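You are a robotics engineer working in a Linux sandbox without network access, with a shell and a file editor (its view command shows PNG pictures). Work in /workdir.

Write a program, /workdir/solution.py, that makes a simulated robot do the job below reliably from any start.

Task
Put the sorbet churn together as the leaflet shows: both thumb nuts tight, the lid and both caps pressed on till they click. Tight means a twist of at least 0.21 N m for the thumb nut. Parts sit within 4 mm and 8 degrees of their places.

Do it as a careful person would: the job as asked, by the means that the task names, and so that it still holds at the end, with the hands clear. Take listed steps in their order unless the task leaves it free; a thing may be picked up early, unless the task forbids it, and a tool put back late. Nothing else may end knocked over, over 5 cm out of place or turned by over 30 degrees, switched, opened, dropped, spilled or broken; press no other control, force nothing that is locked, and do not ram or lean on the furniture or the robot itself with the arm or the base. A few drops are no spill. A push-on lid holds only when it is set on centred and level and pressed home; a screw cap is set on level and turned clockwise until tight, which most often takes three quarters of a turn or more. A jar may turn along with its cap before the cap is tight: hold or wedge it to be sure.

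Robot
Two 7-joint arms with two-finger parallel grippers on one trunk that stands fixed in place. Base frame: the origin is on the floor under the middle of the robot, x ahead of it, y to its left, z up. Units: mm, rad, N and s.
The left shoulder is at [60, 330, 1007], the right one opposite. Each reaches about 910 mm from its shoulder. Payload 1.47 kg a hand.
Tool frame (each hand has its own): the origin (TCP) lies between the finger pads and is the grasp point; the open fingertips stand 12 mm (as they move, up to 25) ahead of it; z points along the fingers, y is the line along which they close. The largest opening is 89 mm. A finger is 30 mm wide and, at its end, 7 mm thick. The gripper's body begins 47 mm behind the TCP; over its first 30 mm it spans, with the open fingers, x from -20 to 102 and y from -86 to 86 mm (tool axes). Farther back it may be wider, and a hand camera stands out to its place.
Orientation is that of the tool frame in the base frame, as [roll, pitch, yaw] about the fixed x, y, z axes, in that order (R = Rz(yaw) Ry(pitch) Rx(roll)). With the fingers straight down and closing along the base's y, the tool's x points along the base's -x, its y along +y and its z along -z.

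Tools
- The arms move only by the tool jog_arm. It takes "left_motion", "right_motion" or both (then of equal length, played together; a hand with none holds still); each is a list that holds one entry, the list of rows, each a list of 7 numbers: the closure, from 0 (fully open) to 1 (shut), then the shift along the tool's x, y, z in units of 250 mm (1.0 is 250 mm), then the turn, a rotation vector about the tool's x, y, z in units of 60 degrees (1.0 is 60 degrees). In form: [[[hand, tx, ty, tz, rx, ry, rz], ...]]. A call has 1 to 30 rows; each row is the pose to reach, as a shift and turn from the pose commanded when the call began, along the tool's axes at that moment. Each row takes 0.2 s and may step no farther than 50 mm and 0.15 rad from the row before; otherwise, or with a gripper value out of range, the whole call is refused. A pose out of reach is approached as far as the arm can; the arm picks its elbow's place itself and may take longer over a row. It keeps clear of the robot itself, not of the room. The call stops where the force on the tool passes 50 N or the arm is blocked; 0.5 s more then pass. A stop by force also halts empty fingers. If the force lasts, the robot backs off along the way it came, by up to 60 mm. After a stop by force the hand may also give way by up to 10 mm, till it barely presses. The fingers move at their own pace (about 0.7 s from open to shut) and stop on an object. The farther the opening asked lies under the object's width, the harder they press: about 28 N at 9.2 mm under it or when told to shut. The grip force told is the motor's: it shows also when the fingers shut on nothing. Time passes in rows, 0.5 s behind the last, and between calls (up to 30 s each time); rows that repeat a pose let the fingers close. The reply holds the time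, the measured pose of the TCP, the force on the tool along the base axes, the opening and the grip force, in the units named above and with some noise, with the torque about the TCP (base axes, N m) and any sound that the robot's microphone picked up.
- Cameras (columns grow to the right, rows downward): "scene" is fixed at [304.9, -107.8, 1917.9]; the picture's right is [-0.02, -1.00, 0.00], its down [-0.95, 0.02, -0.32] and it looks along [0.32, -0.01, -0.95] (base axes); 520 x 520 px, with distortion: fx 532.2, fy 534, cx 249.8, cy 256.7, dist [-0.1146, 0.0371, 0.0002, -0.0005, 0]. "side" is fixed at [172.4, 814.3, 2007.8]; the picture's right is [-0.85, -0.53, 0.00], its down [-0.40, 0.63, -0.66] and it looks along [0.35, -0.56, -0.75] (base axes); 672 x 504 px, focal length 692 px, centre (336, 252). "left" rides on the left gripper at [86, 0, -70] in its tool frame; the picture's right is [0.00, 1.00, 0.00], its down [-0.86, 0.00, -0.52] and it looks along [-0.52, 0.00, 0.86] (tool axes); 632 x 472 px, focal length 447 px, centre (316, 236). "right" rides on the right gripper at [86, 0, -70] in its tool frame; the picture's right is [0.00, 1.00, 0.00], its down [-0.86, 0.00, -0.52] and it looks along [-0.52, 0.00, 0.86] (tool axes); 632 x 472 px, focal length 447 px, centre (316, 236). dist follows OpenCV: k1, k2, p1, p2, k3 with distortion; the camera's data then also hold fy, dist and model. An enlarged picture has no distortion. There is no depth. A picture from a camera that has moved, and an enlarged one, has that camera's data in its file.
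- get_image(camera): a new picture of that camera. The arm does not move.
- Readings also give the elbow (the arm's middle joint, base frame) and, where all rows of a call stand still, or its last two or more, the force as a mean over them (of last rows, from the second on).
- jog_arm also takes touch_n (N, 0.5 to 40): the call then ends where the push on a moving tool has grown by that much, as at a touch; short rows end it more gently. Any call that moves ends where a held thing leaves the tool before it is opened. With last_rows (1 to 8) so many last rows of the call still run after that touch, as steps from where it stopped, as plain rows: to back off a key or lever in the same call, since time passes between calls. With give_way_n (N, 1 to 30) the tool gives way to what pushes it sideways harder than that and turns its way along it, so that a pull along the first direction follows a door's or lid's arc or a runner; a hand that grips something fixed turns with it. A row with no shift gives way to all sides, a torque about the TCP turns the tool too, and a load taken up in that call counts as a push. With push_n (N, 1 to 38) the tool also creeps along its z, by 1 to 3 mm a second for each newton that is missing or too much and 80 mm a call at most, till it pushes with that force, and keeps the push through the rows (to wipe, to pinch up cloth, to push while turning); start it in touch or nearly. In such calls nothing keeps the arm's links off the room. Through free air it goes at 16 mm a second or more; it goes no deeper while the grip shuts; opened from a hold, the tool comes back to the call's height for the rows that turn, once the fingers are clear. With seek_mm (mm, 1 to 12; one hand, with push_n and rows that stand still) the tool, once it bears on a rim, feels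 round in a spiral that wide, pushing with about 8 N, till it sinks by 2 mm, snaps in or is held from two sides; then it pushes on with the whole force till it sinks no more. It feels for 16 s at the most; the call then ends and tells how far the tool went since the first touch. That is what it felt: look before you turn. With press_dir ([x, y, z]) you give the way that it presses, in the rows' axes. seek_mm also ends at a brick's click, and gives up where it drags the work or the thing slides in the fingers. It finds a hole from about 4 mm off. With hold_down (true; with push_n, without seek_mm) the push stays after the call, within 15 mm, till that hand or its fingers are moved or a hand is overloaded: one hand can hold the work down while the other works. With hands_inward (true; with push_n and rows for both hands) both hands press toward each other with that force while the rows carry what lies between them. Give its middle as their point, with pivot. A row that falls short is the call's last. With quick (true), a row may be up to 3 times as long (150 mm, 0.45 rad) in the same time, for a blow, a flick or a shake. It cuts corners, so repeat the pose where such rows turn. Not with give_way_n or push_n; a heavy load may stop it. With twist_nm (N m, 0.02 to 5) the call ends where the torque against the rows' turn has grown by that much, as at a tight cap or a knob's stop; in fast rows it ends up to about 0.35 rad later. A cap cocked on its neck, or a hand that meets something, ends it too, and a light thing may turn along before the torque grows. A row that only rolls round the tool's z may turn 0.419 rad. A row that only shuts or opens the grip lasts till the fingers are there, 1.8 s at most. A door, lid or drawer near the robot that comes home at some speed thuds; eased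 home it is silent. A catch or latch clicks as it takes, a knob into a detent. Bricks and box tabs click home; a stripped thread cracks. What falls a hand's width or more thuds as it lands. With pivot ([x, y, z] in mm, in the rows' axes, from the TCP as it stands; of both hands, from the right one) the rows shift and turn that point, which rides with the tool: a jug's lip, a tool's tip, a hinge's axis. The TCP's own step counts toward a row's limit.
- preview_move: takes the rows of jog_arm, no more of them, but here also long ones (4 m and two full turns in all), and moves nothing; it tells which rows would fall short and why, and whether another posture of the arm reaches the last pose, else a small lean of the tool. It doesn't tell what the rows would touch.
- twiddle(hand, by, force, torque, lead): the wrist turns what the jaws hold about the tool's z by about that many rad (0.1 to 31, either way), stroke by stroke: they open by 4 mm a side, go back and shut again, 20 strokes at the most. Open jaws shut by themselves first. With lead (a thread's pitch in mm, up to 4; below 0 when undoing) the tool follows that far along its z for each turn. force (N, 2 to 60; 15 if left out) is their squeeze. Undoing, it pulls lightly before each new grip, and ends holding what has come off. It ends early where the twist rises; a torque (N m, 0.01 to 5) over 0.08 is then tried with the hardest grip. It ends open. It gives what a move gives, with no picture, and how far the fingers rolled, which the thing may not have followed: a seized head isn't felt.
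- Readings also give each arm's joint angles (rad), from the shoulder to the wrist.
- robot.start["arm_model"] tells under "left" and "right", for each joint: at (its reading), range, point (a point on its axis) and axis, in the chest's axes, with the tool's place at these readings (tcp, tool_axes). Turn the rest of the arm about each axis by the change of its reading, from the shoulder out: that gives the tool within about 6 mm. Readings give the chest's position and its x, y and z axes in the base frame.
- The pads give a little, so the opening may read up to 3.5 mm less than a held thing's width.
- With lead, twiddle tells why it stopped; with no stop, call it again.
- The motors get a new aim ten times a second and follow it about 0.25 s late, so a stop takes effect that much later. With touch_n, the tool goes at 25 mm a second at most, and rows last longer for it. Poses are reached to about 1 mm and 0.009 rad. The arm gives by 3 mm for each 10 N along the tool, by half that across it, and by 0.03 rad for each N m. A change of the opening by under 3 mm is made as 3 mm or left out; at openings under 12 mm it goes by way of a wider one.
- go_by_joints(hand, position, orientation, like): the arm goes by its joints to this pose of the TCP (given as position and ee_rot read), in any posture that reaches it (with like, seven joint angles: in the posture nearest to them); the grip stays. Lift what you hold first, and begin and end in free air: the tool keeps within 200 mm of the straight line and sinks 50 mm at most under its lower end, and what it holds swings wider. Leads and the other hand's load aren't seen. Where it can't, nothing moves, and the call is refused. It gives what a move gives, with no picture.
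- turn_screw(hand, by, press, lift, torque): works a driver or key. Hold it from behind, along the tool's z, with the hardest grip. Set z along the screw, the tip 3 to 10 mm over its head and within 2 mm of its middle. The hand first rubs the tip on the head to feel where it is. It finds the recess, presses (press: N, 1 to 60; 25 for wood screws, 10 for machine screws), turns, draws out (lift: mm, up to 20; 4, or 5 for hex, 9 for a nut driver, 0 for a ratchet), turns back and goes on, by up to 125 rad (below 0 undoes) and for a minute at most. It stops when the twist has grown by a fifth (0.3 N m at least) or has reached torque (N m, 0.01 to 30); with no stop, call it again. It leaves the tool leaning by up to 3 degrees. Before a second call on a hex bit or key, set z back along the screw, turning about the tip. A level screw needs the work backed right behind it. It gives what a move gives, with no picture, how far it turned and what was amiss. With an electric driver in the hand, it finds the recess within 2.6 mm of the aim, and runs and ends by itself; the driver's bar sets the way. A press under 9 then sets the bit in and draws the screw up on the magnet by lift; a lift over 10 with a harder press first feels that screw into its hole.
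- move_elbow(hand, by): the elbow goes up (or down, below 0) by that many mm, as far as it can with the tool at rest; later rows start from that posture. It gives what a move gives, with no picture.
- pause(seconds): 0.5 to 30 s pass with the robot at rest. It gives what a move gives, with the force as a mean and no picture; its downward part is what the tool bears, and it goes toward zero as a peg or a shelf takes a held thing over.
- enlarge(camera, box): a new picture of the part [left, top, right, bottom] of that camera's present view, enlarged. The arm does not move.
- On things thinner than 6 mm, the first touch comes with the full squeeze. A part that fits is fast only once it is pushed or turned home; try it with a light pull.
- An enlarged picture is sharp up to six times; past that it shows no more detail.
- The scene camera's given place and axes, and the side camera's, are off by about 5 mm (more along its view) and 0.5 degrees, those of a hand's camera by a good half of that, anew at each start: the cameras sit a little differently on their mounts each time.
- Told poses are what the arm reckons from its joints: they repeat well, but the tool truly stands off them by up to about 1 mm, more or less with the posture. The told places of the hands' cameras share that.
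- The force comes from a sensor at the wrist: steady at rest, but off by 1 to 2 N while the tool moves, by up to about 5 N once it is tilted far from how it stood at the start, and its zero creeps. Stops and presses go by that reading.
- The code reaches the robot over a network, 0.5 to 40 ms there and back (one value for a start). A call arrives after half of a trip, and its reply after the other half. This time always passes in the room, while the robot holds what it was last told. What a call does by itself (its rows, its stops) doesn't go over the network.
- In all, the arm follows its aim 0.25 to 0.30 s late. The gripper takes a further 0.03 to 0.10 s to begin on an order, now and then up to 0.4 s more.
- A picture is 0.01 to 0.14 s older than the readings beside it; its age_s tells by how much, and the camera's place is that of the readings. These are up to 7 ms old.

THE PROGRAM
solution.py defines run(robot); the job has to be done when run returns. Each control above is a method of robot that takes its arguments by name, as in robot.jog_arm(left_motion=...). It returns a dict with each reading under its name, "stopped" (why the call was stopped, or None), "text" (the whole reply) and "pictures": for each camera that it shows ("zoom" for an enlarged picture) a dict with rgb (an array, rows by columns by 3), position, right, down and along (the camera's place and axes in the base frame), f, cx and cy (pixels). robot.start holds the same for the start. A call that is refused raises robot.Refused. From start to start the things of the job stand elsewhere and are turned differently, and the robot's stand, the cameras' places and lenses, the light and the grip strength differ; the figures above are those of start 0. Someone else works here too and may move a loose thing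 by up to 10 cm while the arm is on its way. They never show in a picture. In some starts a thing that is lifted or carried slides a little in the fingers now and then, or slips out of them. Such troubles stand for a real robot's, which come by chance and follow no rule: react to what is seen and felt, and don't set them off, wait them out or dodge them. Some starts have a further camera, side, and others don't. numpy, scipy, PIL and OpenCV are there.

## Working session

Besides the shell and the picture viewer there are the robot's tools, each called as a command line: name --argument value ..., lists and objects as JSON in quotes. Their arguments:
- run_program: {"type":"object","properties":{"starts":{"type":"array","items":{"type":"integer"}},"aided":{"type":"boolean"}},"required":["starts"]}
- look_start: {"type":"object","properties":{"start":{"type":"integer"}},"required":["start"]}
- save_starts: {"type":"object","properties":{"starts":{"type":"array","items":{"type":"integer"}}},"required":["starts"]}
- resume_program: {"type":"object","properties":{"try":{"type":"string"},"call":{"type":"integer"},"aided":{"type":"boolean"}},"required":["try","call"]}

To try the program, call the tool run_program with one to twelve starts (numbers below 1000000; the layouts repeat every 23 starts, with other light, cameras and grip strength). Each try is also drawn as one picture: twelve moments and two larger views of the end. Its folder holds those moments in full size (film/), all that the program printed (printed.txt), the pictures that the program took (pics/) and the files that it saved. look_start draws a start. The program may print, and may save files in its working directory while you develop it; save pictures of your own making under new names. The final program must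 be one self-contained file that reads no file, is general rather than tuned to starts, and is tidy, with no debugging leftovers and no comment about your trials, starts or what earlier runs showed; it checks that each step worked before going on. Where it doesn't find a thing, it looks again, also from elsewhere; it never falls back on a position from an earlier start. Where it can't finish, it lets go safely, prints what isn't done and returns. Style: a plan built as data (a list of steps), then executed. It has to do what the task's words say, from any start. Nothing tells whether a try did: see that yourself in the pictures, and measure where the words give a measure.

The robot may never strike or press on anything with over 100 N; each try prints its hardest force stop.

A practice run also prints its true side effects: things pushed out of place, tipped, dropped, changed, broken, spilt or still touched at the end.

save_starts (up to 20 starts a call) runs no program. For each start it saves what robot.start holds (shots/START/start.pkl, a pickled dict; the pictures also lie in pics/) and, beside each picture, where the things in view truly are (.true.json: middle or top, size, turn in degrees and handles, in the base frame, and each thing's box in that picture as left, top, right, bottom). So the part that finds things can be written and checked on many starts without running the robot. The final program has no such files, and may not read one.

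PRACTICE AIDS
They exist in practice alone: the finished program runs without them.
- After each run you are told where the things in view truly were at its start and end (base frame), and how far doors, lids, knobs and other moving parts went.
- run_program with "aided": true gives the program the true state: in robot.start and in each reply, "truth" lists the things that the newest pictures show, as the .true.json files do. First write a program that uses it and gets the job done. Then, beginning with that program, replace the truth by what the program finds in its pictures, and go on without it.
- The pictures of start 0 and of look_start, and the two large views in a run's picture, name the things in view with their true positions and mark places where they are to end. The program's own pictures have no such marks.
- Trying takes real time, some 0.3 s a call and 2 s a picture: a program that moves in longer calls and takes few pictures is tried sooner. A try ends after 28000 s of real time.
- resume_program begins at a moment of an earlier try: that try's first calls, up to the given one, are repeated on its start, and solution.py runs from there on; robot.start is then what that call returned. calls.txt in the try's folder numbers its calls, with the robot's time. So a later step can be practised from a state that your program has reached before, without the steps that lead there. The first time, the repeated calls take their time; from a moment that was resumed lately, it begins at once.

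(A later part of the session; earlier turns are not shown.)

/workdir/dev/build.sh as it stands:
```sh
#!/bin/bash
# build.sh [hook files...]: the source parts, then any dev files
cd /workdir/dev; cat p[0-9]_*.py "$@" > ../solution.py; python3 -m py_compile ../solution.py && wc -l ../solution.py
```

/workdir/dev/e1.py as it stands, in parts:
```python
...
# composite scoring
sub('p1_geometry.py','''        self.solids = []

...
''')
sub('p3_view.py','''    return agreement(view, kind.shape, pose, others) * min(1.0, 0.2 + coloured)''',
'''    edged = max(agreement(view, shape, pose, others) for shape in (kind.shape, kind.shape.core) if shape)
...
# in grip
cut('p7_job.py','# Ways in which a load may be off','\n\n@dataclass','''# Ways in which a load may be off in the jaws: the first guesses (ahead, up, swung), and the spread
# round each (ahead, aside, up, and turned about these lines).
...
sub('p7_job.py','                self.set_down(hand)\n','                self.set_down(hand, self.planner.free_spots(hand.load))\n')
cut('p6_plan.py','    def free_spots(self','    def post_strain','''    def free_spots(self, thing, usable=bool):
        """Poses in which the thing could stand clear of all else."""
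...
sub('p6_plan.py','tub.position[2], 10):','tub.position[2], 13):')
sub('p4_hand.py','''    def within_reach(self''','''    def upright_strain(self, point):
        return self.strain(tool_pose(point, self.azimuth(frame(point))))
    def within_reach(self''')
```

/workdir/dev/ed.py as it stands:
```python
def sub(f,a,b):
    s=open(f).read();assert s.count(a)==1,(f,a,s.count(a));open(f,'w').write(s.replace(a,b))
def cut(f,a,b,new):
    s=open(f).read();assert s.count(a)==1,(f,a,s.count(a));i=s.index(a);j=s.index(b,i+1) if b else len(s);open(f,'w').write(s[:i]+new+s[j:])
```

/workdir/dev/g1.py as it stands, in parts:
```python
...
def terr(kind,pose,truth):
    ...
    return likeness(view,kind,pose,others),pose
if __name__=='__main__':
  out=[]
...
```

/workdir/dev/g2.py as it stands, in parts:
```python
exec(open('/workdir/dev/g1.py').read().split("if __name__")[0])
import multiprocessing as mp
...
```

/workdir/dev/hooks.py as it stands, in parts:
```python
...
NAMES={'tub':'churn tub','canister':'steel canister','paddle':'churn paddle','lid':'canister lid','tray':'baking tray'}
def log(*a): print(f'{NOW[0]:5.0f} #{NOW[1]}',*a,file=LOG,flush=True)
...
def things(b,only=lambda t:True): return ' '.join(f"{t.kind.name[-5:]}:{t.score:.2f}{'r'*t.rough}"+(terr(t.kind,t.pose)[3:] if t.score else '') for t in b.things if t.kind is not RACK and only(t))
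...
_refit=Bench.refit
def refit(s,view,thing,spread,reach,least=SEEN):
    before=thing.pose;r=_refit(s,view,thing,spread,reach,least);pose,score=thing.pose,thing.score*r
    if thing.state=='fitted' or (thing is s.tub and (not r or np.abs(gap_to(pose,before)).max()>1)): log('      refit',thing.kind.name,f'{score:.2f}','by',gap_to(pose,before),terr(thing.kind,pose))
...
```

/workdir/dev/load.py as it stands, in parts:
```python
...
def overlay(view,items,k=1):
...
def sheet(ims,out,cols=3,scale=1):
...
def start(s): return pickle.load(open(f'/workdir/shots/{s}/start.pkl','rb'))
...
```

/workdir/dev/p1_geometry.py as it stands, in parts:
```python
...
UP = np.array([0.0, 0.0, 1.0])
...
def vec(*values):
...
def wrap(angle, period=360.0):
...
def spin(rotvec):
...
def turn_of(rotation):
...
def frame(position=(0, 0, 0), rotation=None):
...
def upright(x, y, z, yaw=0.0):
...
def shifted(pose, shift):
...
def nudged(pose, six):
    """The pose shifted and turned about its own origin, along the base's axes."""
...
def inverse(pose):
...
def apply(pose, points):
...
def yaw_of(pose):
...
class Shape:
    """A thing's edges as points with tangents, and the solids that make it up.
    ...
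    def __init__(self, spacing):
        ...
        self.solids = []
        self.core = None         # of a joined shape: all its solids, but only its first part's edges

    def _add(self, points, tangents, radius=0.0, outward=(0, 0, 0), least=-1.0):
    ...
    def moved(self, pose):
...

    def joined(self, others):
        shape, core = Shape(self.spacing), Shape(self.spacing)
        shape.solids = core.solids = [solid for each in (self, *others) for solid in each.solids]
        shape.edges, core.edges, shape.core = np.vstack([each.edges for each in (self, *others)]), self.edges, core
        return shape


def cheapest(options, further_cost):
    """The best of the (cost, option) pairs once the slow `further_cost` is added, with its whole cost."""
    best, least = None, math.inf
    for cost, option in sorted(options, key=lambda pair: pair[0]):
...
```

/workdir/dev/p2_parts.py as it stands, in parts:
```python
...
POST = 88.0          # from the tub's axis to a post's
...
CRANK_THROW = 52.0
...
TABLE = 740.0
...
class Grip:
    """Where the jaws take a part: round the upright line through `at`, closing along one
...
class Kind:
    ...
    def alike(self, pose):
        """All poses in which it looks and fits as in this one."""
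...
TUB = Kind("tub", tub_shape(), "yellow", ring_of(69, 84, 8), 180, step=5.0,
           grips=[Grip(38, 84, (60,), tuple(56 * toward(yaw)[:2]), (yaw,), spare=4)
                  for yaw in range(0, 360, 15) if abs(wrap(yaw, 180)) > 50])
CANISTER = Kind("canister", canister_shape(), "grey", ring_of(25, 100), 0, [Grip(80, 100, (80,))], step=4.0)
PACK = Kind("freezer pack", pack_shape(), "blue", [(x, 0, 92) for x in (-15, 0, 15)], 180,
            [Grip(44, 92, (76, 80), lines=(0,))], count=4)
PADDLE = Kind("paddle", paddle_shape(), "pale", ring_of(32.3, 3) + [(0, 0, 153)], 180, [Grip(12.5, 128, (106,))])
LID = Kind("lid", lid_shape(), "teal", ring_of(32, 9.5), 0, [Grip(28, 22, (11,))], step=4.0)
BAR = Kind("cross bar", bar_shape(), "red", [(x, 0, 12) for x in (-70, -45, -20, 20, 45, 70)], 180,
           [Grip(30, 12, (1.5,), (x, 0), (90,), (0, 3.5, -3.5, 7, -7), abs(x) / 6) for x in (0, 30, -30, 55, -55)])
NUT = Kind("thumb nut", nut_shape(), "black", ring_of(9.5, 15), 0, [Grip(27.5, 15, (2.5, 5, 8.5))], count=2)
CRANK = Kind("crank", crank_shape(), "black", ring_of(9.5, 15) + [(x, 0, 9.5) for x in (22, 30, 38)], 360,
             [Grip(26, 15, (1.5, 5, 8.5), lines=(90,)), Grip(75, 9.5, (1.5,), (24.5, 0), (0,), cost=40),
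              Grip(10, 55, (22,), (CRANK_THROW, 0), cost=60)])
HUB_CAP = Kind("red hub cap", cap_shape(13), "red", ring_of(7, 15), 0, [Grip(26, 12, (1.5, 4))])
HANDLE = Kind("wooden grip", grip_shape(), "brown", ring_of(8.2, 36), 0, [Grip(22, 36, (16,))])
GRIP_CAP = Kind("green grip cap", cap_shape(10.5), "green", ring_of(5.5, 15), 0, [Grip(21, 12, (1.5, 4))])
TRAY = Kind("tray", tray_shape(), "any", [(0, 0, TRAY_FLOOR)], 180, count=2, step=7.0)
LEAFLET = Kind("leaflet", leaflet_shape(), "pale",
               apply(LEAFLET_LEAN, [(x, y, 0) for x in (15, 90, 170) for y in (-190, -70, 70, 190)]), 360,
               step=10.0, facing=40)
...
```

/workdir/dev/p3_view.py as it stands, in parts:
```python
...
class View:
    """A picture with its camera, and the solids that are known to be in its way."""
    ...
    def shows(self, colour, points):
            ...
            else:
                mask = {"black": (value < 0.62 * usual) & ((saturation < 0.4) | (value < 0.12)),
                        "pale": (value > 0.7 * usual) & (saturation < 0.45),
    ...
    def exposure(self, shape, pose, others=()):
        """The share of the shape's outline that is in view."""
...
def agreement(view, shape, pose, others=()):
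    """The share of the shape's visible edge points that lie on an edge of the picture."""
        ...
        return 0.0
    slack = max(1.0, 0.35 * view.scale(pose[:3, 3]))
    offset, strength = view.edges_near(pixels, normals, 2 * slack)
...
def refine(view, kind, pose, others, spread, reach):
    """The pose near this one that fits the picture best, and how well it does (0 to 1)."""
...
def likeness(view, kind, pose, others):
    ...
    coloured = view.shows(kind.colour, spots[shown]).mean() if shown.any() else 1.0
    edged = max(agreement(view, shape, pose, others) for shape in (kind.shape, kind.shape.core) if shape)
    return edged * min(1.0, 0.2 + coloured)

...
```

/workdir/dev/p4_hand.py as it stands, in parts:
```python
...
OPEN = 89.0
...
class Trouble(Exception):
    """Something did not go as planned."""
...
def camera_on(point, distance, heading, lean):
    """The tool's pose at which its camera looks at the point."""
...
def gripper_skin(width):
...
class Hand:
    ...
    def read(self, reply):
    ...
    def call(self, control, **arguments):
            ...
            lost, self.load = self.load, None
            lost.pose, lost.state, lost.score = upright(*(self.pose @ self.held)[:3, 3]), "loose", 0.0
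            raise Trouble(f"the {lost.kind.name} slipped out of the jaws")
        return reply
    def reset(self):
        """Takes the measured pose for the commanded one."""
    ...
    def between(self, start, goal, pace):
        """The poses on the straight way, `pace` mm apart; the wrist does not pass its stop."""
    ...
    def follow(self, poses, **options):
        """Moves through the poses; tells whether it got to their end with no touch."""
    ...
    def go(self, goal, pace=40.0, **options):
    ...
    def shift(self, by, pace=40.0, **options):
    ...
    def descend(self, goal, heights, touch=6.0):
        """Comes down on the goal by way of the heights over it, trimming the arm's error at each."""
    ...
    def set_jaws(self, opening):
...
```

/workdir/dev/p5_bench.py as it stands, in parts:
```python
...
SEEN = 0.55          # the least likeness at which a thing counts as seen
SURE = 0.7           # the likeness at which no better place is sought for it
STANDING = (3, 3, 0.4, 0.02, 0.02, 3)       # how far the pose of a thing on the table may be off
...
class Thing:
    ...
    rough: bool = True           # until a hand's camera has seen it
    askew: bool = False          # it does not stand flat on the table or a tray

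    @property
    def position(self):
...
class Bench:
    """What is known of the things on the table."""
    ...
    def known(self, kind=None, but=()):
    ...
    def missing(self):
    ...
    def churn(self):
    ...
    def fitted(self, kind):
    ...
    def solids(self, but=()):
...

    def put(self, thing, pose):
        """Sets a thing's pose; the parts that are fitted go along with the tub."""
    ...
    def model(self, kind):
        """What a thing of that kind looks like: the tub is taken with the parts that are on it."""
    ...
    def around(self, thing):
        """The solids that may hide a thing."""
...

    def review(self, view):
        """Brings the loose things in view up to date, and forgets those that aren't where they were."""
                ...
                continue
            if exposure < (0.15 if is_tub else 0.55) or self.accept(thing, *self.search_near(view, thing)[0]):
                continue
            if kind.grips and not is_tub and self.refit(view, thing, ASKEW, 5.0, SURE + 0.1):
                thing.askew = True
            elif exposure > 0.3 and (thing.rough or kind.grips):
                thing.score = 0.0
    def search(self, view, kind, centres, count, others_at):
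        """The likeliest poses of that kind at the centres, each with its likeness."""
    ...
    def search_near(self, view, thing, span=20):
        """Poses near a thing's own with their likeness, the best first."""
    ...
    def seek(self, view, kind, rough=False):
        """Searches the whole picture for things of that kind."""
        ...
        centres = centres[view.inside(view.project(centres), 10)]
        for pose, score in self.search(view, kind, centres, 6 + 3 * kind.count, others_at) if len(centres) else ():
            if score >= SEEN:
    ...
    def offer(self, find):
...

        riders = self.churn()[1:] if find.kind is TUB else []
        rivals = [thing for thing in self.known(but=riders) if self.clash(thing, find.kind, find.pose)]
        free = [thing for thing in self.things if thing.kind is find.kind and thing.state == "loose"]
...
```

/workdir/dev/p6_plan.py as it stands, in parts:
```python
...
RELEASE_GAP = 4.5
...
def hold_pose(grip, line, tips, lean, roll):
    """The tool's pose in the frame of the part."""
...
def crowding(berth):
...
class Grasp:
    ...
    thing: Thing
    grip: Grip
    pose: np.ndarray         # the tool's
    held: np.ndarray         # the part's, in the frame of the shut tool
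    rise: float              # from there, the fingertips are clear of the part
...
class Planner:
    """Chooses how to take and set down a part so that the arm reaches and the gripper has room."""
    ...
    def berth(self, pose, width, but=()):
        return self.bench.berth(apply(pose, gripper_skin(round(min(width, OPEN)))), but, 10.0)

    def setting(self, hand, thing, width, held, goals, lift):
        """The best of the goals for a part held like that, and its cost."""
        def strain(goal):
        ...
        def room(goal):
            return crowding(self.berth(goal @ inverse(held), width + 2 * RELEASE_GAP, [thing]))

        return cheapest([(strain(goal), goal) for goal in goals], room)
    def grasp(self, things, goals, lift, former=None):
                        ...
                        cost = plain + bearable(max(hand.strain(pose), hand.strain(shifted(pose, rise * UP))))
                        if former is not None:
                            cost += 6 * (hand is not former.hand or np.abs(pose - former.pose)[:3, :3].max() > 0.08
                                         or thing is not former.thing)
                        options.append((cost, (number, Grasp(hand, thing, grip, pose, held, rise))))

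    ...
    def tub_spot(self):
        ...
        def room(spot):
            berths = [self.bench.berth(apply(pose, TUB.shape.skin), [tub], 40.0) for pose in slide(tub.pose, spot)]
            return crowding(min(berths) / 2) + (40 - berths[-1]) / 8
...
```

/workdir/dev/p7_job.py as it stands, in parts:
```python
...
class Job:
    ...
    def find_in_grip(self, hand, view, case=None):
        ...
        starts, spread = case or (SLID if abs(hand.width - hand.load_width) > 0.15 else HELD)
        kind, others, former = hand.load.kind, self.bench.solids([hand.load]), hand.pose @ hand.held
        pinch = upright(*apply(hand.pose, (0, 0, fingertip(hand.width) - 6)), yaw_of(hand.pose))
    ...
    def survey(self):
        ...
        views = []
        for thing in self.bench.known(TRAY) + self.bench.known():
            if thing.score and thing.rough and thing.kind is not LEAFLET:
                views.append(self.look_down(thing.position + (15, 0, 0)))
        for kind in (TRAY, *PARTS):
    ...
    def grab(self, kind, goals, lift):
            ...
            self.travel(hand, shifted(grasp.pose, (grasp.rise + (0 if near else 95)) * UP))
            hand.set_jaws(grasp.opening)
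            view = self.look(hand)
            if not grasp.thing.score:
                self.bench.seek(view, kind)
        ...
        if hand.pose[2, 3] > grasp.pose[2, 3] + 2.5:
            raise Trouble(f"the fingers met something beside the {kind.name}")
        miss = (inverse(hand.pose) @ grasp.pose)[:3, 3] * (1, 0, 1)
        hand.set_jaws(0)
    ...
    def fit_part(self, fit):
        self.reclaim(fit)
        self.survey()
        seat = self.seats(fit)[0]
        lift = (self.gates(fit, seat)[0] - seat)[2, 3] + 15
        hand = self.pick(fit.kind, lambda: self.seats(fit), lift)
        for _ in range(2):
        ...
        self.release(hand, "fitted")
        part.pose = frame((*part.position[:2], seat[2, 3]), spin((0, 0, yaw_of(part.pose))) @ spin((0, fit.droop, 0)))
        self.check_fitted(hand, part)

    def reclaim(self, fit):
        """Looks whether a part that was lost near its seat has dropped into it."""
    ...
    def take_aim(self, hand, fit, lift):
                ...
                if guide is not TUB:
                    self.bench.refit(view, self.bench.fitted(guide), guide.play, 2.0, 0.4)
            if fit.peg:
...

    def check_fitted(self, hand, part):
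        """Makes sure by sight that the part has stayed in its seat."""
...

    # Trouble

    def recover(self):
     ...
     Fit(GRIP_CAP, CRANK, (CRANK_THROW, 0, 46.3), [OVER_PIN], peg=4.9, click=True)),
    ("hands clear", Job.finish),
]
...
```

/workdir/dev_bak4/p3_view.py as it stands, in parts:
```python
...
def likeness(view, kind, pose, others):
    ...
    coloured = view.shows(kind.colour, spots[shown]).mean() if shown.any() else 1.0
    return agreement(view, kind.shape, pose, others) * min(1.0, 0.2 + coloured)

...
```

View /tmp/a.png

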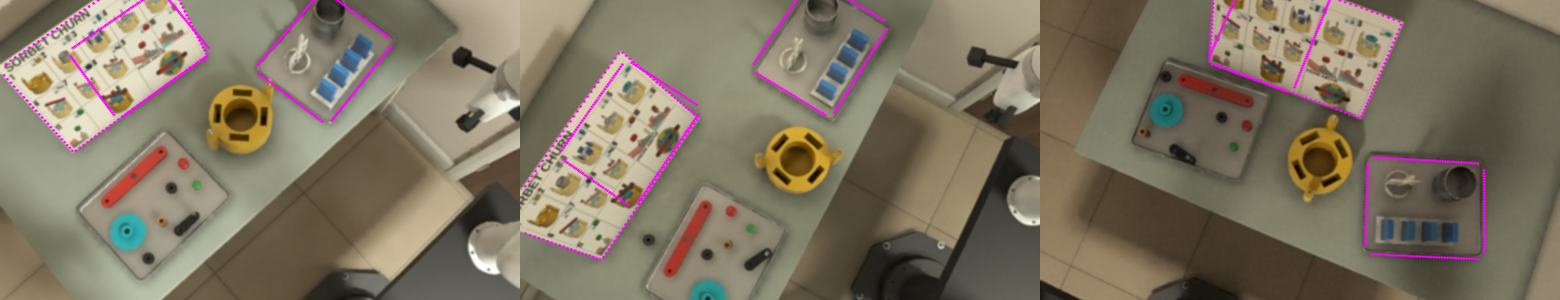

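```bash
cd /workdir/runs; awk '/CRANK ONTO/{p=1} /WOODEN GRIP/{p=0} p' 022_start23/log.txt | grep -v "plan\|move_elbow\|touch\|seek" | cut -c1-130 | head -36; grep -B4 -A3 "LOST \['tub'\]" 022_*/log.txt | grep "LOST\|seek\|[A-Z][A-Z][A-Z] " | cut -c5-130 | head -40
```

```text
 1324 #604 CRANK ONTO THE PADDLE (real 2688s cpu 275)
 1356 #623    in grip0 0.52 by [-1.7  0.1  0.   0.   0.  -0.5] err[-1.9 -3.3 -4.6] yaw-1.2
 1356 #623    grabbed w 26.0 f [-1.4 -0.2  0.7] 0
 1363 #629    in grip 0.57 by [-0.7 -0.1  0.7 -0.   5.   0.5] err[ 0.  -2.1 -1.7] yaw-0.2
 1363 #629       refit tub 0.00 by [0. 0. 0. 0. 0. 0.] err[-0.2 -1.6  0. ] yaw0.1
 1363 #629       refit paddle 0.00 by [0. 0. 0. 0. 0. 0.] err[ 1.1 -0.1 -0.4] yaw-2.3
 1372 #633    sink True off [ 0.1 -0.5 -0.3] f [0. 0. 0.]
 1375 #636    in grip 0.57 by [ 0.  0.  0. -0. -0.  0.] err[-0.2 -2.1 -2.3] yaw-0.0 T5
 1377 #637       press 8 {} [ 613.1 -105.5  940.8] [-3.7 -0.9  7.2]
 1394 #651    sink True off [-1.1 -1.4  0.1] f [ 0.1  0.1 -0.1]
 1397 #654    in grip 0.60 by [-0.6  0.   0.3  0.   2.3 -0.3] err[ 0.1 -1.6 -0.5] yaw-0.3 T5
 1400 #655       press 8 {} [ 611.9 -107.3  931.6] [-3.3 -0.8  7.7]
 1418 #669    sink True off [-1.6 -3.5  1.4] f [-0.1  0.1  0.2]
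 1418 #669    insert True off [-1.6 -3.5  1.4] [ 611.1 -108.3  921. ] h88 t23 w 26.0
 1422 #673       refit crank 0.49 by [ 0.3  0.  -0.  -0.2  0.2 -0.1] err[-0.7 -4.3 -4.2] yaw-1.2 T4
 1422 #673 RED CAP PRESSED ONTO THE HUB (real 2868s cpu 285)
 1441 #680       refit tub 0.75 by [-0.4 -1.2 -0.  -0.   0.   2.2] err[ 0.2 -1.8  0. ] yaw1.8
 1456 #691    in grip0 0.62 by [ 0.6  0.2  0.   0.   0.  -0.4] err[-1.3  0.6 -3.4] T2
 1456 #691    grabbed w 25.6 f [-0.1 -1.1  3. ] 0
 1463 #697    in grip 0.50 by [ 0.  0.  0. -0.  0.  0.] err[-0.2  1.  -3.7] T2
 1463 #697       refit tub 0.72 by [-0.3  1.   0.  -0.   0.  -1.6] err[-0.1 -0.8  0. ] yaw0.1
 1463 #697       refit paddle 0.46 by [-0.2 -0.1  0.   0.  -0.1 -0. ] err[ 0.3 -1.7 -0.4] yaw-0.5
 1469 #701    sink True off [-0.2 -0.5 -0.1] f [-0.1 -0.2 -0.1]
 1472 #704    in grip 0.54 by [-0.9 -0.   0.2 -0.   2.2  0. ] err[-0.9  2.  -3.2] T2
 1474 #705       press 8 {} [ 611.5 -106.8  939.6] [-1.   0.5  7.9]
 1506 #729    sink True off [ 1.1  3.4 -1. ] f [-0.6  0.2  1. ]
 1508 #730       < jog_arm heard: snap
 1508 #730       press 12 {} [ 610.9 -103.3  931.2] [-6.3  4.1 12.2]
 1511 #734    insert True off [ 0.9  3.6 -2.4] [ 610.7 -102.8  931.2] h-75 t18 w 25.6
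 1514 #738       refit red hub cap 0.52 by [ 0.  -1.6 -0.   0.5 -0.4  0. ] err[-0.2  0.1 -0.6]
start10/log.txt: 1001 #492       LOST ['tub']
start13/log.txt: 1470 #718       LOST ['tub']
start13/log.txt- 1470 #718 GREEN CAP PRESSED ONTO THE PIN (real 2941s cpu 307)
start13/log.txt- 1479 #723       seek 6s tub:0.91[ 0.8 -0.4 -0. ] yaw0.3
start23/log.txt: 2065 #1066       LOST ['tub']
start23/log.txt- 2065 #1066       seek 6s tub:0.60[ 0.6 -0.3 -0. ] yaw-0.9
start23/log.txt: 2218 #1138       LOST ['tub']
start23/log.txt- 2218 #1138       seek 7s tub:0.60[ 0.6 -0.6 -0. ] yaw-0.8
start23/log.txt: 2256 #1159       LOST ['tub']
start23/log.txt- 2256 #1159       seek 7s tub:0.61[ 0.7 -0.5 -0. ] yaw-0.9
start23/log.txt: 2269 #1162       LOST ['tub']
start23/log.txt- 2269 #1162       seek 7s tub:0.59[ 0.8 -0.3 -0. ] yaw-0.9
start23/log.txt: 2450 #1238       LOST ['tub']
start23/log.txt- 2450 #1238       seek 6s tub:0.65[ 0.5 -0.5 -0.1] yaw-0.9
start41/log.txt: 1299 #565       LOST ['tub']
start41/log.txt- 1307 #568 RIGHT THUMB NUT TIGHT (real 2552s cpu 269)
start41/log.txt- 1316 #574       seek 4s tub:0.86[-0.2 -0.6 -0. ] yaw0.3
```

```bash
cd /workdir/dev; cat > t.py <<'EOF'
exec(open('/workdir/dev/g1.py').read().split("if __name__")[0])
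ims=[]
for r in (1,10,12,13,16,17,27,32,41):
    run=f'022_start{r}';D=dev(run)
    for v in D['views']:
        for a,b in zip(v['before']['things'],v['after']['things']):
            if a[2] and not b[2]:
                view,B,A,_=replay(run,v['call'],D);t=B.things[v['before']['things'].index(a)] if False else [t for t in B.things if t.pose is a[1]][0]
                e,tilt=terr(t.kind,t.pose,v['truth']);m=B.model(t.kind)
                print(r,v['call'],a[0],'rough'*a[4],e,f'exp {view.exposure(m.shape,t.pose,B.around(t)):.2f} like {likeness(view,m,t.pose,B.around(t)):.2f}', f'{refine(view,m,t.pose,B.around(t),STANDING,3.0)[1]:.2f}')
                if not a[4]: ims.append(overlay(view,[(m.shape,t.pose,B.around(t))]))
sheet(ims,'/tmp/a.png',3,.7)
EOF
python3 t.py
```

```text
1 114 freezer pack  [-0.38  0.52 -0.54] exp 0.68 like 0.11 0.19
1 323 lid  [-34.34  34.34  -0.18] exp 0.82 like 0.04 0.04
10 492 tub  [ 1.1  -0.47  0.29] exp 0.78 like 0.43 0.50
10 650 red hub cap  [-64.29 -71.34  -3.87] exp 1.00 like 0.01 0.02
12 262 freezer pack  [   2.17 -100.38   -0.5 ] exp 0.77 like 0.03 0.03
13 586 red hub cap  [ 0.7  -0.18  0.25] exp 1.00 like 0.49 0.47
13 718 tub  [ 0.43 -0.08 -0.09] exp 0.90 like 0.55 0.55
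16 388 thumb nut  [-1.55  2.13 -3.5 ] exp 1.00 like 0.05 0.19
17 107 freezer pack  [-3.09  0.54 -0.51] exp 0.68 like 0.16 0.51
27 33 red hub cap rough [ -0.56 -17.16  -3.66] exp 0.62 like 0.11 0.13
27 127 canister  [ 35.77 -28.44  -0.15] exp 1.00 like 0.04 0.03
32 137 crank  [-3.   -2.52 -4.  ] exp 0.56 like 0.38 0.45
41 565 tub  [-0.07  0.24 -0.11] exp 0.68 like 0.60 0.56
```

View /tmp/a.png

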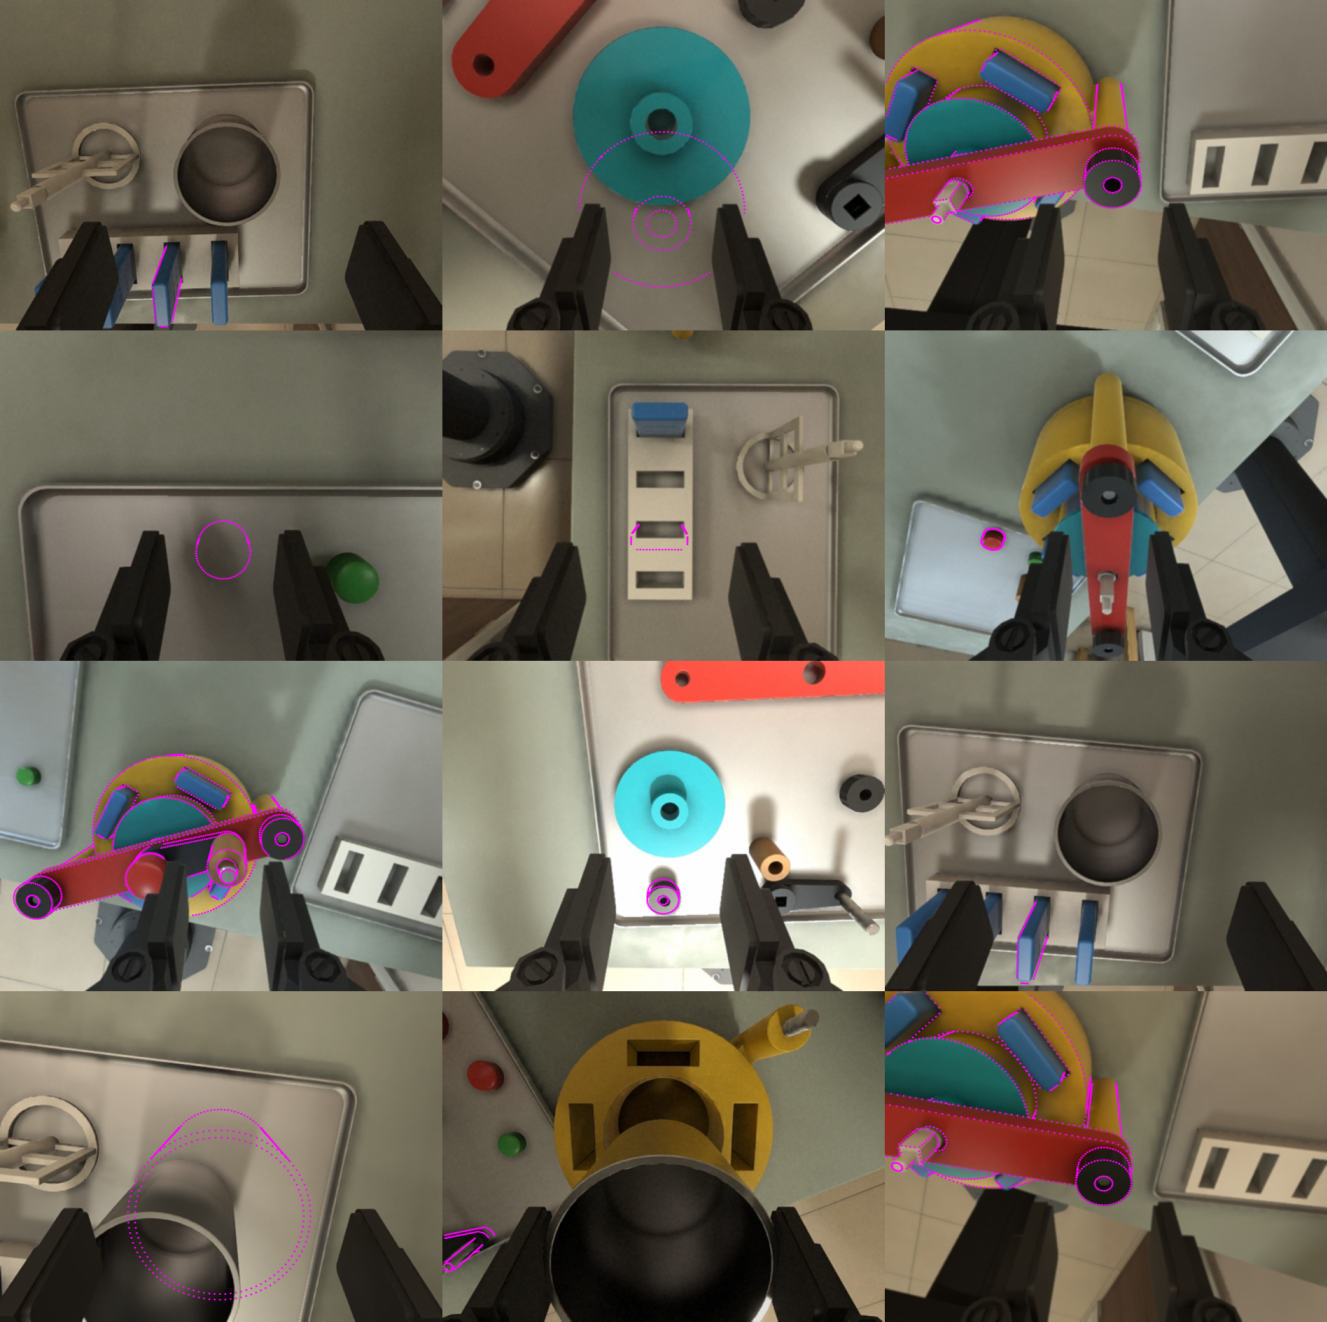

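```bash
cd /workdir/runs; grep -B3 -A12 "left the tool" 022_start41/log.txt | grep -v "plan" | cut -c1-170; cd ../dev; cat > t.py <<'EOF'
exec(open('/workdir/dev/rp.py').read())
for run in sorted(os.path.basename(r) for r in glob.glob('/workdir/runs/02[12]_*')):
    D=dev(run);out=[];last=None
    for v in D['views']:
        h=v['before']['hands'][int(v['hand']=='right')]
        if h[3] is not None and abs(v['width']-h[5])>.15 and (h[3],round(v['width'],1))!=last: last=(h[3],round(v['width'],1));out.append(f"{v['before']['things'][h[3]][0][-5:]}{v['width']-h[5]:.1f}")
    if out: print(run,out[:8])
EOF
python3 t.py
```

```text
  501 #252    in grip0 0.84 by [-0.  0. -0. -0. -0.  0.] err[ 0.2  0.8 -0.5] yaw0.5
  501 #252    grabbed w 44.1 f [ 0.5  0.3 -0.3] 0
  502 #253       < jog_arm stopped in row 3 (right hand): the held thing left the tool; the commanded pose is now the measured one
  502 #253    TROUBLE the freezer pack slipped out of the jaws
  519 #262       seek 4s tub:0.90[ 0.1 -0.2 -0. ] yaw0.4
  531 #266       refit tub 0.00 by [0. 0. 0. 0. 0. 0.] err[ 0.1 -0.2 -0. ] yaw0.4
  542 #272       refit tub 0.00 by [0. 0. 0. 0. 0. 0.] err[ 0.1 -0.2 -0. ] yaw0.4
  550 #278       seek 0s  pack:1.00[-0.8 -0.2 -0.5] yaw0.5  pack:0.98[-0.4 -0.1 -0.6] yaw0.3  pack:0.00  pack:0.85[-0.2 -1.  -0.5] yaw0.7
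  550 #278       refit tub 0.00 by [0. 0. 0. 0. 0. 0.] err[ 0.1 -0.2 -0. ] yaw0.4
  550 #278       seek 0s  pack:1.00[-0.8 -0.2 -0.5] yaw0.5  pack:0.98[-0.4 -0.1 -0.6] yaw0.3  pack:0.00  pack:0.85[-0.2 -1.  -0.5] yaw0.7
  550 #278       refit tub 0.00 by [0. 0. 0. 0. 0. 0.] err[ 0.1 -0.2 -0. ] yaw0.4
  550 #278       seek 0s  pack:1.00[-0.8 -0.2 -0.5] yaw0.5  pack:0.98[-0.4 -0.1 -0.6] yaw0.3  pack:0.00  pack:0.85[-0.2 -1.  -0.5] yaw0.7
  550 #278       seek 5s addle:0.76[ 0.2  0.9 -0.5] yaw-0.8
  550 #278       refit tub 0.00 by [0. 0. 0. 0. 0. 0.] err[ 0.1 -0.2 -0. ] yaw0.4
  550 #278       seek 6s addle:0.76[ 0.2  0.9 -0.5] yaw-0.8
021_start23 ['tub-0.4']
021_start28 ['tub-0.4', ' pack-0.3', ' pack-0.3', 's bar-0.4']
021_start38 [' pack-0.5', 's bar-0.3']
021_start41 ['b nut-0.4', 'b nut-1.9', 'b nut-1.0', 'b nut-1.4', 'b nut-1.9', 'b nut0.8']
022_start1 [' grip-0.4']
022_start12 ['addle-0.3']
022_start16 ['ister-0.5', 'b nut-0.3']
022_start23 ['lid-0.5']
022_start27 ['tub-0.4']
022_start41 ['lid-0.4']
022_start6 [' grip-1.0']
```

```bash
cd /workdir/dev; cp -r ../dev ../dev_bak5
cat > e2.py <<'EOF'
exec(open('ed.py').read())
sub('p1_geometry.py','''        self.core = None         # of a joined shape: all its solids, but only its first part's edges
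''','''        self.slack = 0.35        # how far an edge may truly lie from where it is drawn here
''')
cut('p1_geometry.py','    def joined(self, others):','\n\ndef cheapest','''    def joined(self, others):
        shape = Shape(self.spacing)
        shape.solids = [solid for each in (self, *others) for solid in each.solids]
        shape.edges, shape.slack = np.vstack([each.edges for each in (self, *others)]), 0.8
        return shape
''')
sub('p3_view.py','''    edged = max(agreement(view, shape, pose, others) for shape in (kind.shape, kind.shape.core) if shape)
    return edged * min(1.0, 0.2 + coloured)''','''    return agreement(view, kind.shape, pose, others) * min(1.0, 0.2 + coloured)''')
sub('p3_view.py','max(1.0, 0.35 * view.scale','max(1.0, shape.slack * view.scale')
sub('p3_view.py','''                mask = {"black": (value < 0.62 * usual) &''','''                dark = usual * (0.62 + 0.6 * max(0.0, usual - 0.7))      # glare turns black to grey
                mask = {"black": (value < dark) &''')
# bench
sub('p5_bench.py','''SURE = 0.7 ''','''GONE = 0.38          # the likeness under which a thing is no longer where it was
SURE = 0.7 ''')
sub('p5_bench.py','''    askew: bool = False          # it does not stand flat on the table or a tray
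''','''    askew: bool = False          # it does not stand flat on the table or a tray
    misses: tuple = ()           # the grasps that have failed on it
''')
cut('p5_bench.py','    def put(self','    def review','''    def riders(self, kind):
        """The fitted parts that go along with the tub, or with the crank."""
        return [part for part in self.churn()[1:] if kind is TUB or kind is CRANK and part.kind in (HANDLE, GRIP_CAP)]

    def put(self, thing, pose):
        if thing is self.tub and thing.pose is not None:
            pose = min(TUB.alike(pose), key=lambda other: abs(wrap(yaw_of(other) - yaw_of(thing.pose))))
        for part in self.riders(thing.kind):
            part.pose = pose @ inverse(thing.pose) @ part.pose
        thing.pose = pose

    def model(self, kind):
        """What a thing of that kind looks like with its riders."""
        parts = [part.kind.shape.moved(inverse(self.fitted(kind).pose) @ part.pose) for part in self.riders(kind)]
        return replace(kind, shape=kind.shape.joined(parts), period=360) if parts else kind

    def around(self, thing):
        """The solids that may hide a thing."""
        return self.solids([thing, *self.riders(thing.kind)])

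    def accept(self, thing, pose, score, least=SEEN):
        if score >= least:
            self.put(thing, pose)
            thing.score, thing.rough = score, False
        return score >= least

    def refit(self, view, thing, spread, reach, least=SEEN, guesses=()):
        """Sets a thing's pose right by the picture; tells whether it was seen."""
        kind, others = self.model(thing.kind), self.around(thing)
        finds = [refine(view, kind, pose, others, spread, reach) for pose in (thing.pose, *guesses)]
        return self.accept(thing, *max(finds, key=lambda find: find[1] + 0.08 * (find is finds[0])), least)

    def refit_part(self, view, part, guesses=()):
        """The same for a fitted part; the crank may have turned."""
        if part.kind is CRANK:
            guesses = [*guesses, *(nudged(part.pose, vec(0, 0, 0, 0, 0, turn)) for turn in range(-45, 46, 5))]
        return self.refit(view, part, part.kind.play, 2.5, 0.4, guesses)

''')
sub('p5_bench.py','''            if exposure < (0.15 if is_tub else 0.55) or self.accept(thing, *self.search_near(view, thing)[0]):
                continue
''','''            if exposure < (0.15 if is_tub else 0.55):
                continue
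            pose, score = self.search_near(view, thing)[0]
            if self.accept(thing, pose, score):
                continue
''')
sub('p5_bench.py','elif exposure > 0.3 and (thing.rough or kind.grips):','elif exposure > 0.3 and (thing.rough or kind.grips and score < GONE):')
sub('p5_bench.py','''        for pose, score in self.search(view, kind, centres, 6''','''        if kind is TRAY:
            loads = [thing.position for thing in self.known() if thing.kind not in (TUB, TRAY, LEAFLET)]
            centres = centres[sum(np.linalg.norm(centres - load, axis=1) < 150 for load in loads) + 0 * centres[:, 0] > 2]
        for pose, score in self.search(view, kind, centres, 6''')
sub('p5_bench.py','''            loads = [thing.position for thing in self.known() if thing.kind not in (TUB, TRAY, LEAFLET)]
            centres = centres[sum(np.linalg.norm(centres - load, axis=1) < 150 for load in loads) + 0 * centres[:, 0] > 2]
''','''            loads = vec(*(thing.position for thing in self.known() if thing.kind not in (TUB, TRAY, LEAFLET)))
            centres = centres[(np.linalg.norm(centres[:, None] - loads.reshape(-1, 3), axis=2) < 150).sum(1) > 2]
''')
sub('p5_bench.py','''        riders = self.churn()[1:] if find.kind is TUB else []
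        rivals = [thing for thing in self.known(but=riders) if''','''        rivals = [thing for thing in self.known(but=self.riders(find.kind)) if''')
# grasp misses
sub('p6_plan.py','''    grip: Grip
    pose''','''    grip: Grip
    tips: float
    pose''')
sub('p6_plan.py','Grasp(hand, thing, grip, pose, held, rise)','Grasp(hand, thing, grip, tips, pose, held, rise)')
sub('p6_plan.py','''                        if former is not None:
''','''                        for miss in thing.misses:
                            cost += 8 * (miss.tips == tips) + 8 * (abs(miss.pose[:3, 1] @ pose[:3, 1]) > 0.9)
                        if former is not None:
''')
sub('p7_job.py','''            raise Trouble(f"the fingers met something beside the {kind.name}")
''','''            grasp.thing.misses += (grasp,)
            raise Trouble(f"the fingers met something beside the {kind.name}")
''')
sub('p7_job.py','''            hand.set_jaws(grasp.opening)
            raise Trouble(f"the jaws did not''','''            hand.set_jaws(grasp.opening)
            grasp.thing.misses += (grasp,)
            raise Trouble(f"the jaws did not''')
# seats
cut('p7_job.py','        part.pose = frame((*part.position[:2], seat[2, 3]), spin','    def reclaim','''        seat = seat @ frame(rotation=spin((0, fit.droop, 0)))
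        part.pose = frame((*part.position[:2], seat[2, 3]), seat[:3, :3])
        for look in (lambda: self.look(hand), lambda: self.look_down(part.position + (20, 0, 0), 400)):
            if self.bench.refit_part(look(), part, [seat]):
                return
        part.state, part.score = "loose", 0.0
        raise Trouble(f"the {part.kind.name} is not in its seat")

''')
cut('p7_job.py','    def check_fitted','    # Nuts','')
sub('p7_job.py','self.bench.refit(view, self.bench.fitted(guide), guide.play, 2.0, 0.4)','self.bench.refit_part(view, self.bench.fitted(guide))')
sub('p7_job.py','''    # Trouble
''','''    def align_crank(self):
        """Swings the crank by its grip to lie along the bar, if it doesn't."""
        crank = self.bench.fitted(CRANK)
        for _ in range(3):
            seen = self.bench.refit_part(self.look_down(crank.position + (20, 0, 0), 420), crank)
            off = wrap(yaw_of(self.find(TUB)[0].pose) - yaw_of(crank.pose), 180)
            if not seen or abs(off) < 4.5:
                return
            pins = [apply(nudged(crank.pose, vec(0, 0, 0, 0, 0, turn)), (CRANK_THROW, 0, 9.5))
                    for turn in np.linspace(0, off, 12)]
            hold = hold_pose(HANDLE.grips[0], 90, 26, 12, 0)
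            hand, yaw = min(itertools.product(self.hands, yaw_of(crank.pose) + off / 2 + vec(0, 180)),
                            key=lambda pair: pair[0].strain(upright(*pins[0], pair[1]) @ hold))
            way = [upright(*pin, yaw) @ hold for pin in pins]
            self.travel(hand, shifted(way[0], 45 * UP))
            hand.set_jaws(44)
            hand.reset()
            if not hand.descend(way[0], (35, 0)):
                raise Trouble("the fingers met the wooden grip")
            hand.set_jaws(HANDLE.grips[0].width + 1.5)
            hand.follow([nudged(pose, hand.trim) for pose in way])
            hand.set_jaws(44)
            hand.shift(45 * UP, 15)
            self.bench.put(crank, nudged(crank.pose, vec(0, 0, 0, 0, 0, off)))

    # Trouble
''')
sub('p7_job.py','''    ("hands clear"''','''    ("crank along the bar", Job.align_crank),
    ("hands clear"''')
# tub moved
sub('p2_parts.py','''                  for yaw in range(0, 360, 15) if abs(wrap(yaw, 180)) > 50])''','''                  for yaw in range(0, 360, 15) if abs(wrap(yaw, 180)) > 50]
           + [Grip(21.8, 156, (112,), (x, 0), (60, 90, 120), cost=25) for x in (POST, -POST)])''')
sub('p7_job.py','''        self.survey()
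        seat = self.seats''','''        self.survey()
        if self.planner.post_strain(self.find(TUB)[0].pose) > 25 and BAR not in (part.kind for part in self.bench.churn()):
            self.draw_tub()
        seat = self.seats''')
sub('p6_plan.py','''        return self.bench.berth(apply(pose, gripper_skin(round(min(width, OPEN)))), but, 10.0)''','''        return self.bench.berth(apply(pose, gripper_skin(round(min(width, OPEN)))), but, 10.0)''')
sub('p6_plan.py','''apply(pose, TUB.shape.skin), [tub], 40.0)''','''apply(pose, TUB.shape.skin), self.bench.churn(), 40.0)''')
sub('p6_plan.py','''            return crowding(self.berth(goal @ inverse(held), width + 2 * RELEASE_GAP, [thing]))''','''            return crowding(self.berth(goal @ inverse(held), width + 2 * RELEASE_GAP,
                                       [thing, *self.bench.riders(thing.kind)]))''')
sub('hooks.py','def refit(s,view,thing,spread,reach,least=SEEN):','def refit(s,view,thing,spread,reach,least=SEEN,guesses=()):')
sub('hooks.py','r=_refit(s,view,thing,spread,reach,least);','r=_refit(s,view,thing,spread,reach,least,guesses);')
EOF
python3 e2.py; grep -n "load.pose = \|thing.pose, thing.state = \|tub.pose = " p7_job.py
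```

```text
111:        hand.load.pose = max(finds, key=lambda find: find[0])[1]
266:        thing.pose, thing.state = hand.pose @ hand.held, state
304:            tub.pose = upright(*tub.position[:2], TABLE, yaw_of(tub.pose))
308:        tub.pose = min(TUB.alike(tub.pose), key=lambda pose: abs(wrap(yaw_of(pose) - 90)))
```

```bash
cd /workdir/dev; cat > e3.py <<'EOF'
exec(open('ed.py').read())
sub('p7_job.py','''        hand.load.pose = max(finds, key=lambda find: find[0])[1]
        hand.held, hand.load_width = inverse(hand.pose) @ hand.load.pose, hand.width
''','''        pose = max(finds, key=lambda find: find[0])[1]
        hand.held, hand.load_width = inverse(hand.pose) @ pose, hand.width
        self.bench.put(hand.load, pose)
''')
sub('p7_job.py','''        thing.pose, thing.state = hand.pose @ hand.held, state
        hand.load = None
''','''        self.bench.put(thing, hand.pose @ hand.held)
        thing.state, hand.load = state, None
''')
sub('p7_job.py','''            tub.pose = upright(*tub.position[:2], TABLE, yaw_of(tub.pose))
''','''            self.bench.put(tub, upright(*tub.position[:2], TABLE, yaw_of(tub.pose)))
''')
sub('p7_job.py','''        tub.pose = min(TUB.alike(tub.pose), key=lambda pose: abs(wrap(yaw_of(pose) - 90)))
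''','''        if not self.bench.riders(TUB):
            tub.pose = min(TUB.alike(tub.pose), key=lambda pose: abs(wrap(yaw_of(pose) - 90)))
''')
sub('p4_hand.py','''            lost.pose, lost.state, lost.score = upright(*(self.pose @ self.held)[:3, 3]), "loose", 0.0
''','''            lost.state, lost.score = "loose", 0.0
            if lost.kind is not TUB:
                lost.pose = upright(*(self.pose @ self.held)[:3, 3])
''')
sub('p7_job.py','''        kind, others, former = hand.load.kind, self.bench.solids([hand.load]), hand.pose @ hand.held''','''        kind, others, former = self.bench.model(hand.load.kind), self.bench.around(hand.load), hand.pose @ hand.held''')
EOF
python3 e3.py; cat > o7.py <<'EOF'
exec(open('/workdir/dev/rp.py').read())
import multiprocessing as mp
def one(run):
    P=pics(run);D=dev(run);S=D['states'];final=bench(S[sorted(S)[5]][1])
    b=Bench();t0=time.process_time()
    for cam in ('scene','side'):
        f=[p for p in P[:2] if cam in p]
        if not f: continue
        v=View(picture(f[0]))
        for k in b.missing(): b.seek(v,k,rough=True)
    return run[-7:]+' '+' '.join(f"{t.position[:2].round().astype(int)}{yaw_of(t.pose):.0f} {t.score:.2f}" if t.score else 'none' for t in b.things if t.kind is TRAY)+' | was '+' '.join(f"{t.position[:2].round().astype(int)}{yaw_of(t.pose):.0f}" for t in final.things if t.kind is TRAY and t.score)+f" missing {[k.name[-5:] for k in b.missing()]}"
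if __name__=='__main__':
    for l in mp.Pool(2).map(one,sorted(os.path.basename(r) for r in glob.glob('/workdir/runs/02[12]_*'))): print(l)
EOF
time python3 o7.py
```

```text
Still running in the background as job /tmp/bash_jobs.1000/002d2f28f0f0 (pid 7283).
```

```bash
cat /tmp/bash_jobs.1000/002d2f28f0f0/stdout /tmp/bash_jobs.1000/002d2f28f0f0/stderr
```

```text
start23 [656 196]-1 0.59 [ 689 -406]85 0.65 | was [1025   24]85 [ 705 -420]86 missing ['ister']
start25 [634 208]-0 0.71 [ 661 -350]91 0.67 | was [688 221]91 [ 678 -358]91 missing []
start26 [671 332]90 0.91 [ 654 -287]96 0.74 | was [687 320]90 [ 666 -294]96 missing []
start27 [ 619 -299]90 0.64 [679 283]94 0.66 | was [ 671 -287]82 [686 309]94 missing []
start28 [702 248]90 0.75 [ 730 -344]102 0.74 | was [690 269]90 [ 724 -334]102 missing []
start30 [682 222]90 0.85 [ 688 -386]101 0.82 | was [683 219]90 [ 690 -388]101 missing []
start32 [715 134]95 0.64 [ 721 -466]109 0.74 | was [708 120]93 [ 723 -476]109 missing []
start34 [660 197]0 0.73 [ 752 -435]115 0.68 | was [689 169]90 [ 750 -442]115 missing []
start37 [ 701 -348]80 0.93 [712 276]109 0.85 | was [ 699 -332]81 [703 288]110 missing []
start38 [ 662 -331]90 0.76 [650 191]-1 0.70 | was [ 669 -327]90 [688 214]90 missing []
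start41 [670 325]90 0.73 [ 701 -279]106 0.71 | was [686 319]90 [ 720 -282]106 missing []
start42 [697 272]89 0.91 [ 704 -310]91 0.67 | was [701 276]89 [ 699 -301]92 missing []
_start1 [697 322]90 0.70 [ 630 -268]90 0.62 | was [689 322]90 [ 673 -267]92 missing []
start10 [ 673 -437]101 0.71 [675 158]90 0.75 | was [ 679 -423]104 [688 170]90 missing []
start12 [690 326]89 0.79 [ 677 -242]91 0.70 | was [688 320]90 [ 671 -259]91 missing []
start13 [681 177]90 0.73 [ 673 -388]86 0.61 | was [690 169]90 [ 686 -407]87 missing []
start16 [682 202]92 0.85 [ 688 -375]100 0.66 | was [ 693 -374]99 [1024  -21]86 missing []
start17 [646 258]0 0.74 [ 676 -315]86 0.78 | was [687 271]90 [ 682 -323]86 missing []
start23 [656 196]-1 0.59 [ 689 -406]85 0.66 | was [1023    3]85 [ 705 -420]86 missing []
start27 [ 619 -299]90 0.65 [679 283]94 0.66 | was [ 758 -296]83 [686 307]94 missing []
start32 [715 134]95 0.63 [ 721 -466]109 0.75 | was [1011   66]2 [ 723 -476]109 missing []
start41 [644 348]0 0.72 [ 701 -279]106 0.72 | was [686 319]90 [ 720 -282]106 missing []
_start6 [686 266]90 0.97 [ 744 -362]116 0.65 | was [689 271]90 [ 745 -348]117 missing []
_start8 [694 274]90 0.90 [ 692 -318]80 0.85 | was [690 270]90 [ 688 -333]81 missing []

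real	11m55.557s
user	21m42.205s
sys	1m20.168s
```

```bash
cd /workdir/dev; python3 - <<'EOF'
exec(open('ed.py').read())
sub('p7_job.py','''            if thing.score and thing.rough and thing.kind is not LEAFLET:
''','''            if thing.score and thing.kind is not LEAFLET and (thing.rough or thing.kind is TRAY and thing.score < 0.85):
''')
sub('p7_job.py','for thing in self.bench.known(TRAY) + self.bench.known():','for thing in sorted(self.bench.known(), key=lambda thing: thing.kind is not TRAY):')
EOF
cat > hooks_t.py <<'EOF'

# ---- test plans
def drop(job,kind,share):
    tub=job.bench.tub
    goals=lambda:kind.alike(upright(*tub.position[:2],900))
    hand=job.pick(kind,goals,10);thing=hand.load
    seat,_=job.planner.setting(hand,thing,hand.width,hand.held,goals(),10)
    top=hand.within_reach(shifted(hand.pose,(CLEAR_HEIGHT+5-job.lowest(hand,hand.pose))*UP));hand.go(top,30)
    over=seat@inverse(hand.held);over[2,3]=top[2,3]
    way=hand.between(hand.aim,hand.within_reach(over),40)[:30];k=int(len(way)*share)
    rows=[vec(1-(hand.width+5)/OPEN if i>=k else 1,*s[:3,3]/250,*turn_of(s[:3,:3])/60).tolist() for i,s in enumerate(inverse(hand.aim)@p for p in way)]
    hand.load=None;hand.opening=OPEN
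    hand.call('jog_arm',**{hand.name+'_motion':[rows]});hand.reset();hand.set_jaws(OPEN);hand.call('pause',seconds=3)
    thing.state='fixed';thing.score=1;thing.rough=False;thing.pose=upright(3000,0,0)
    job.park(hand);job.robot.get_image(camera='scene')
    log('DROPPED',[(x['name'],np.array(x['centre']),x['tilt']) for x in TRUTH[0] if x['name']==NAMES.get(kind.name,kind.name)])
Job.drop=drop
def shoot(job):
    for x in (620,800):
        for y in (-400,-200,0,200,350):
            hand=job.hands[int(y<0)];job.travel(hand,camera_on(vec(x,y,TABLE),370,0,24));job.look(hand)
Job.shoot=shoot
Job.hunt_=Job.hunt
_run2=run
def run(robot):
    global PLAN
    x=[t for t in robot.start['truth'] if t['name']=='churn tub'][0]['centre'][0]
    P={p[0].split()[0]+p[0].split()[1][:3]:p for p in PLAN}
    if abs(x-669)<2:
        P['paddleint'][2].yaws=(25,)
        Planner.slot_strain=lambda s,t:0
        _ps=Planner.post_strain;Planner.post_strain=lambda s,t:_ps(s,t)*(len(s.bench.churn())>1)
        PLAN=PLAN[:3]+[P[k] for k in ('canisterint','drawthe','paddleint','lidpre','crossbar','crankont','redcap','woodengri','greencap','crankalo','handscle')]
    else:
        rng=np.random.default_rng(int(x))
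        Job.survey_=Job.survey
        PLAN=PLAN[:3]+[(f'drop {k.name}',Job.drop,k,rng.uniform(.1,.55)) for k in (GRIP_CAP,HUB_CAP,NUT,NUT,HANDLE,CRANK,LID,BAR,PACK,PACK,PADDLE,CANISTER)]+[('shoot',Job.shoot),PLAN[-1]]
        global attempt
        _a=attempt
        def attempt(job,*a): _a(job,*a,tries=1);return True
    _run2(robot)
EOF
./build.sh hooks.py hooks_t.py
```

```text
2176 ../solution.py
```

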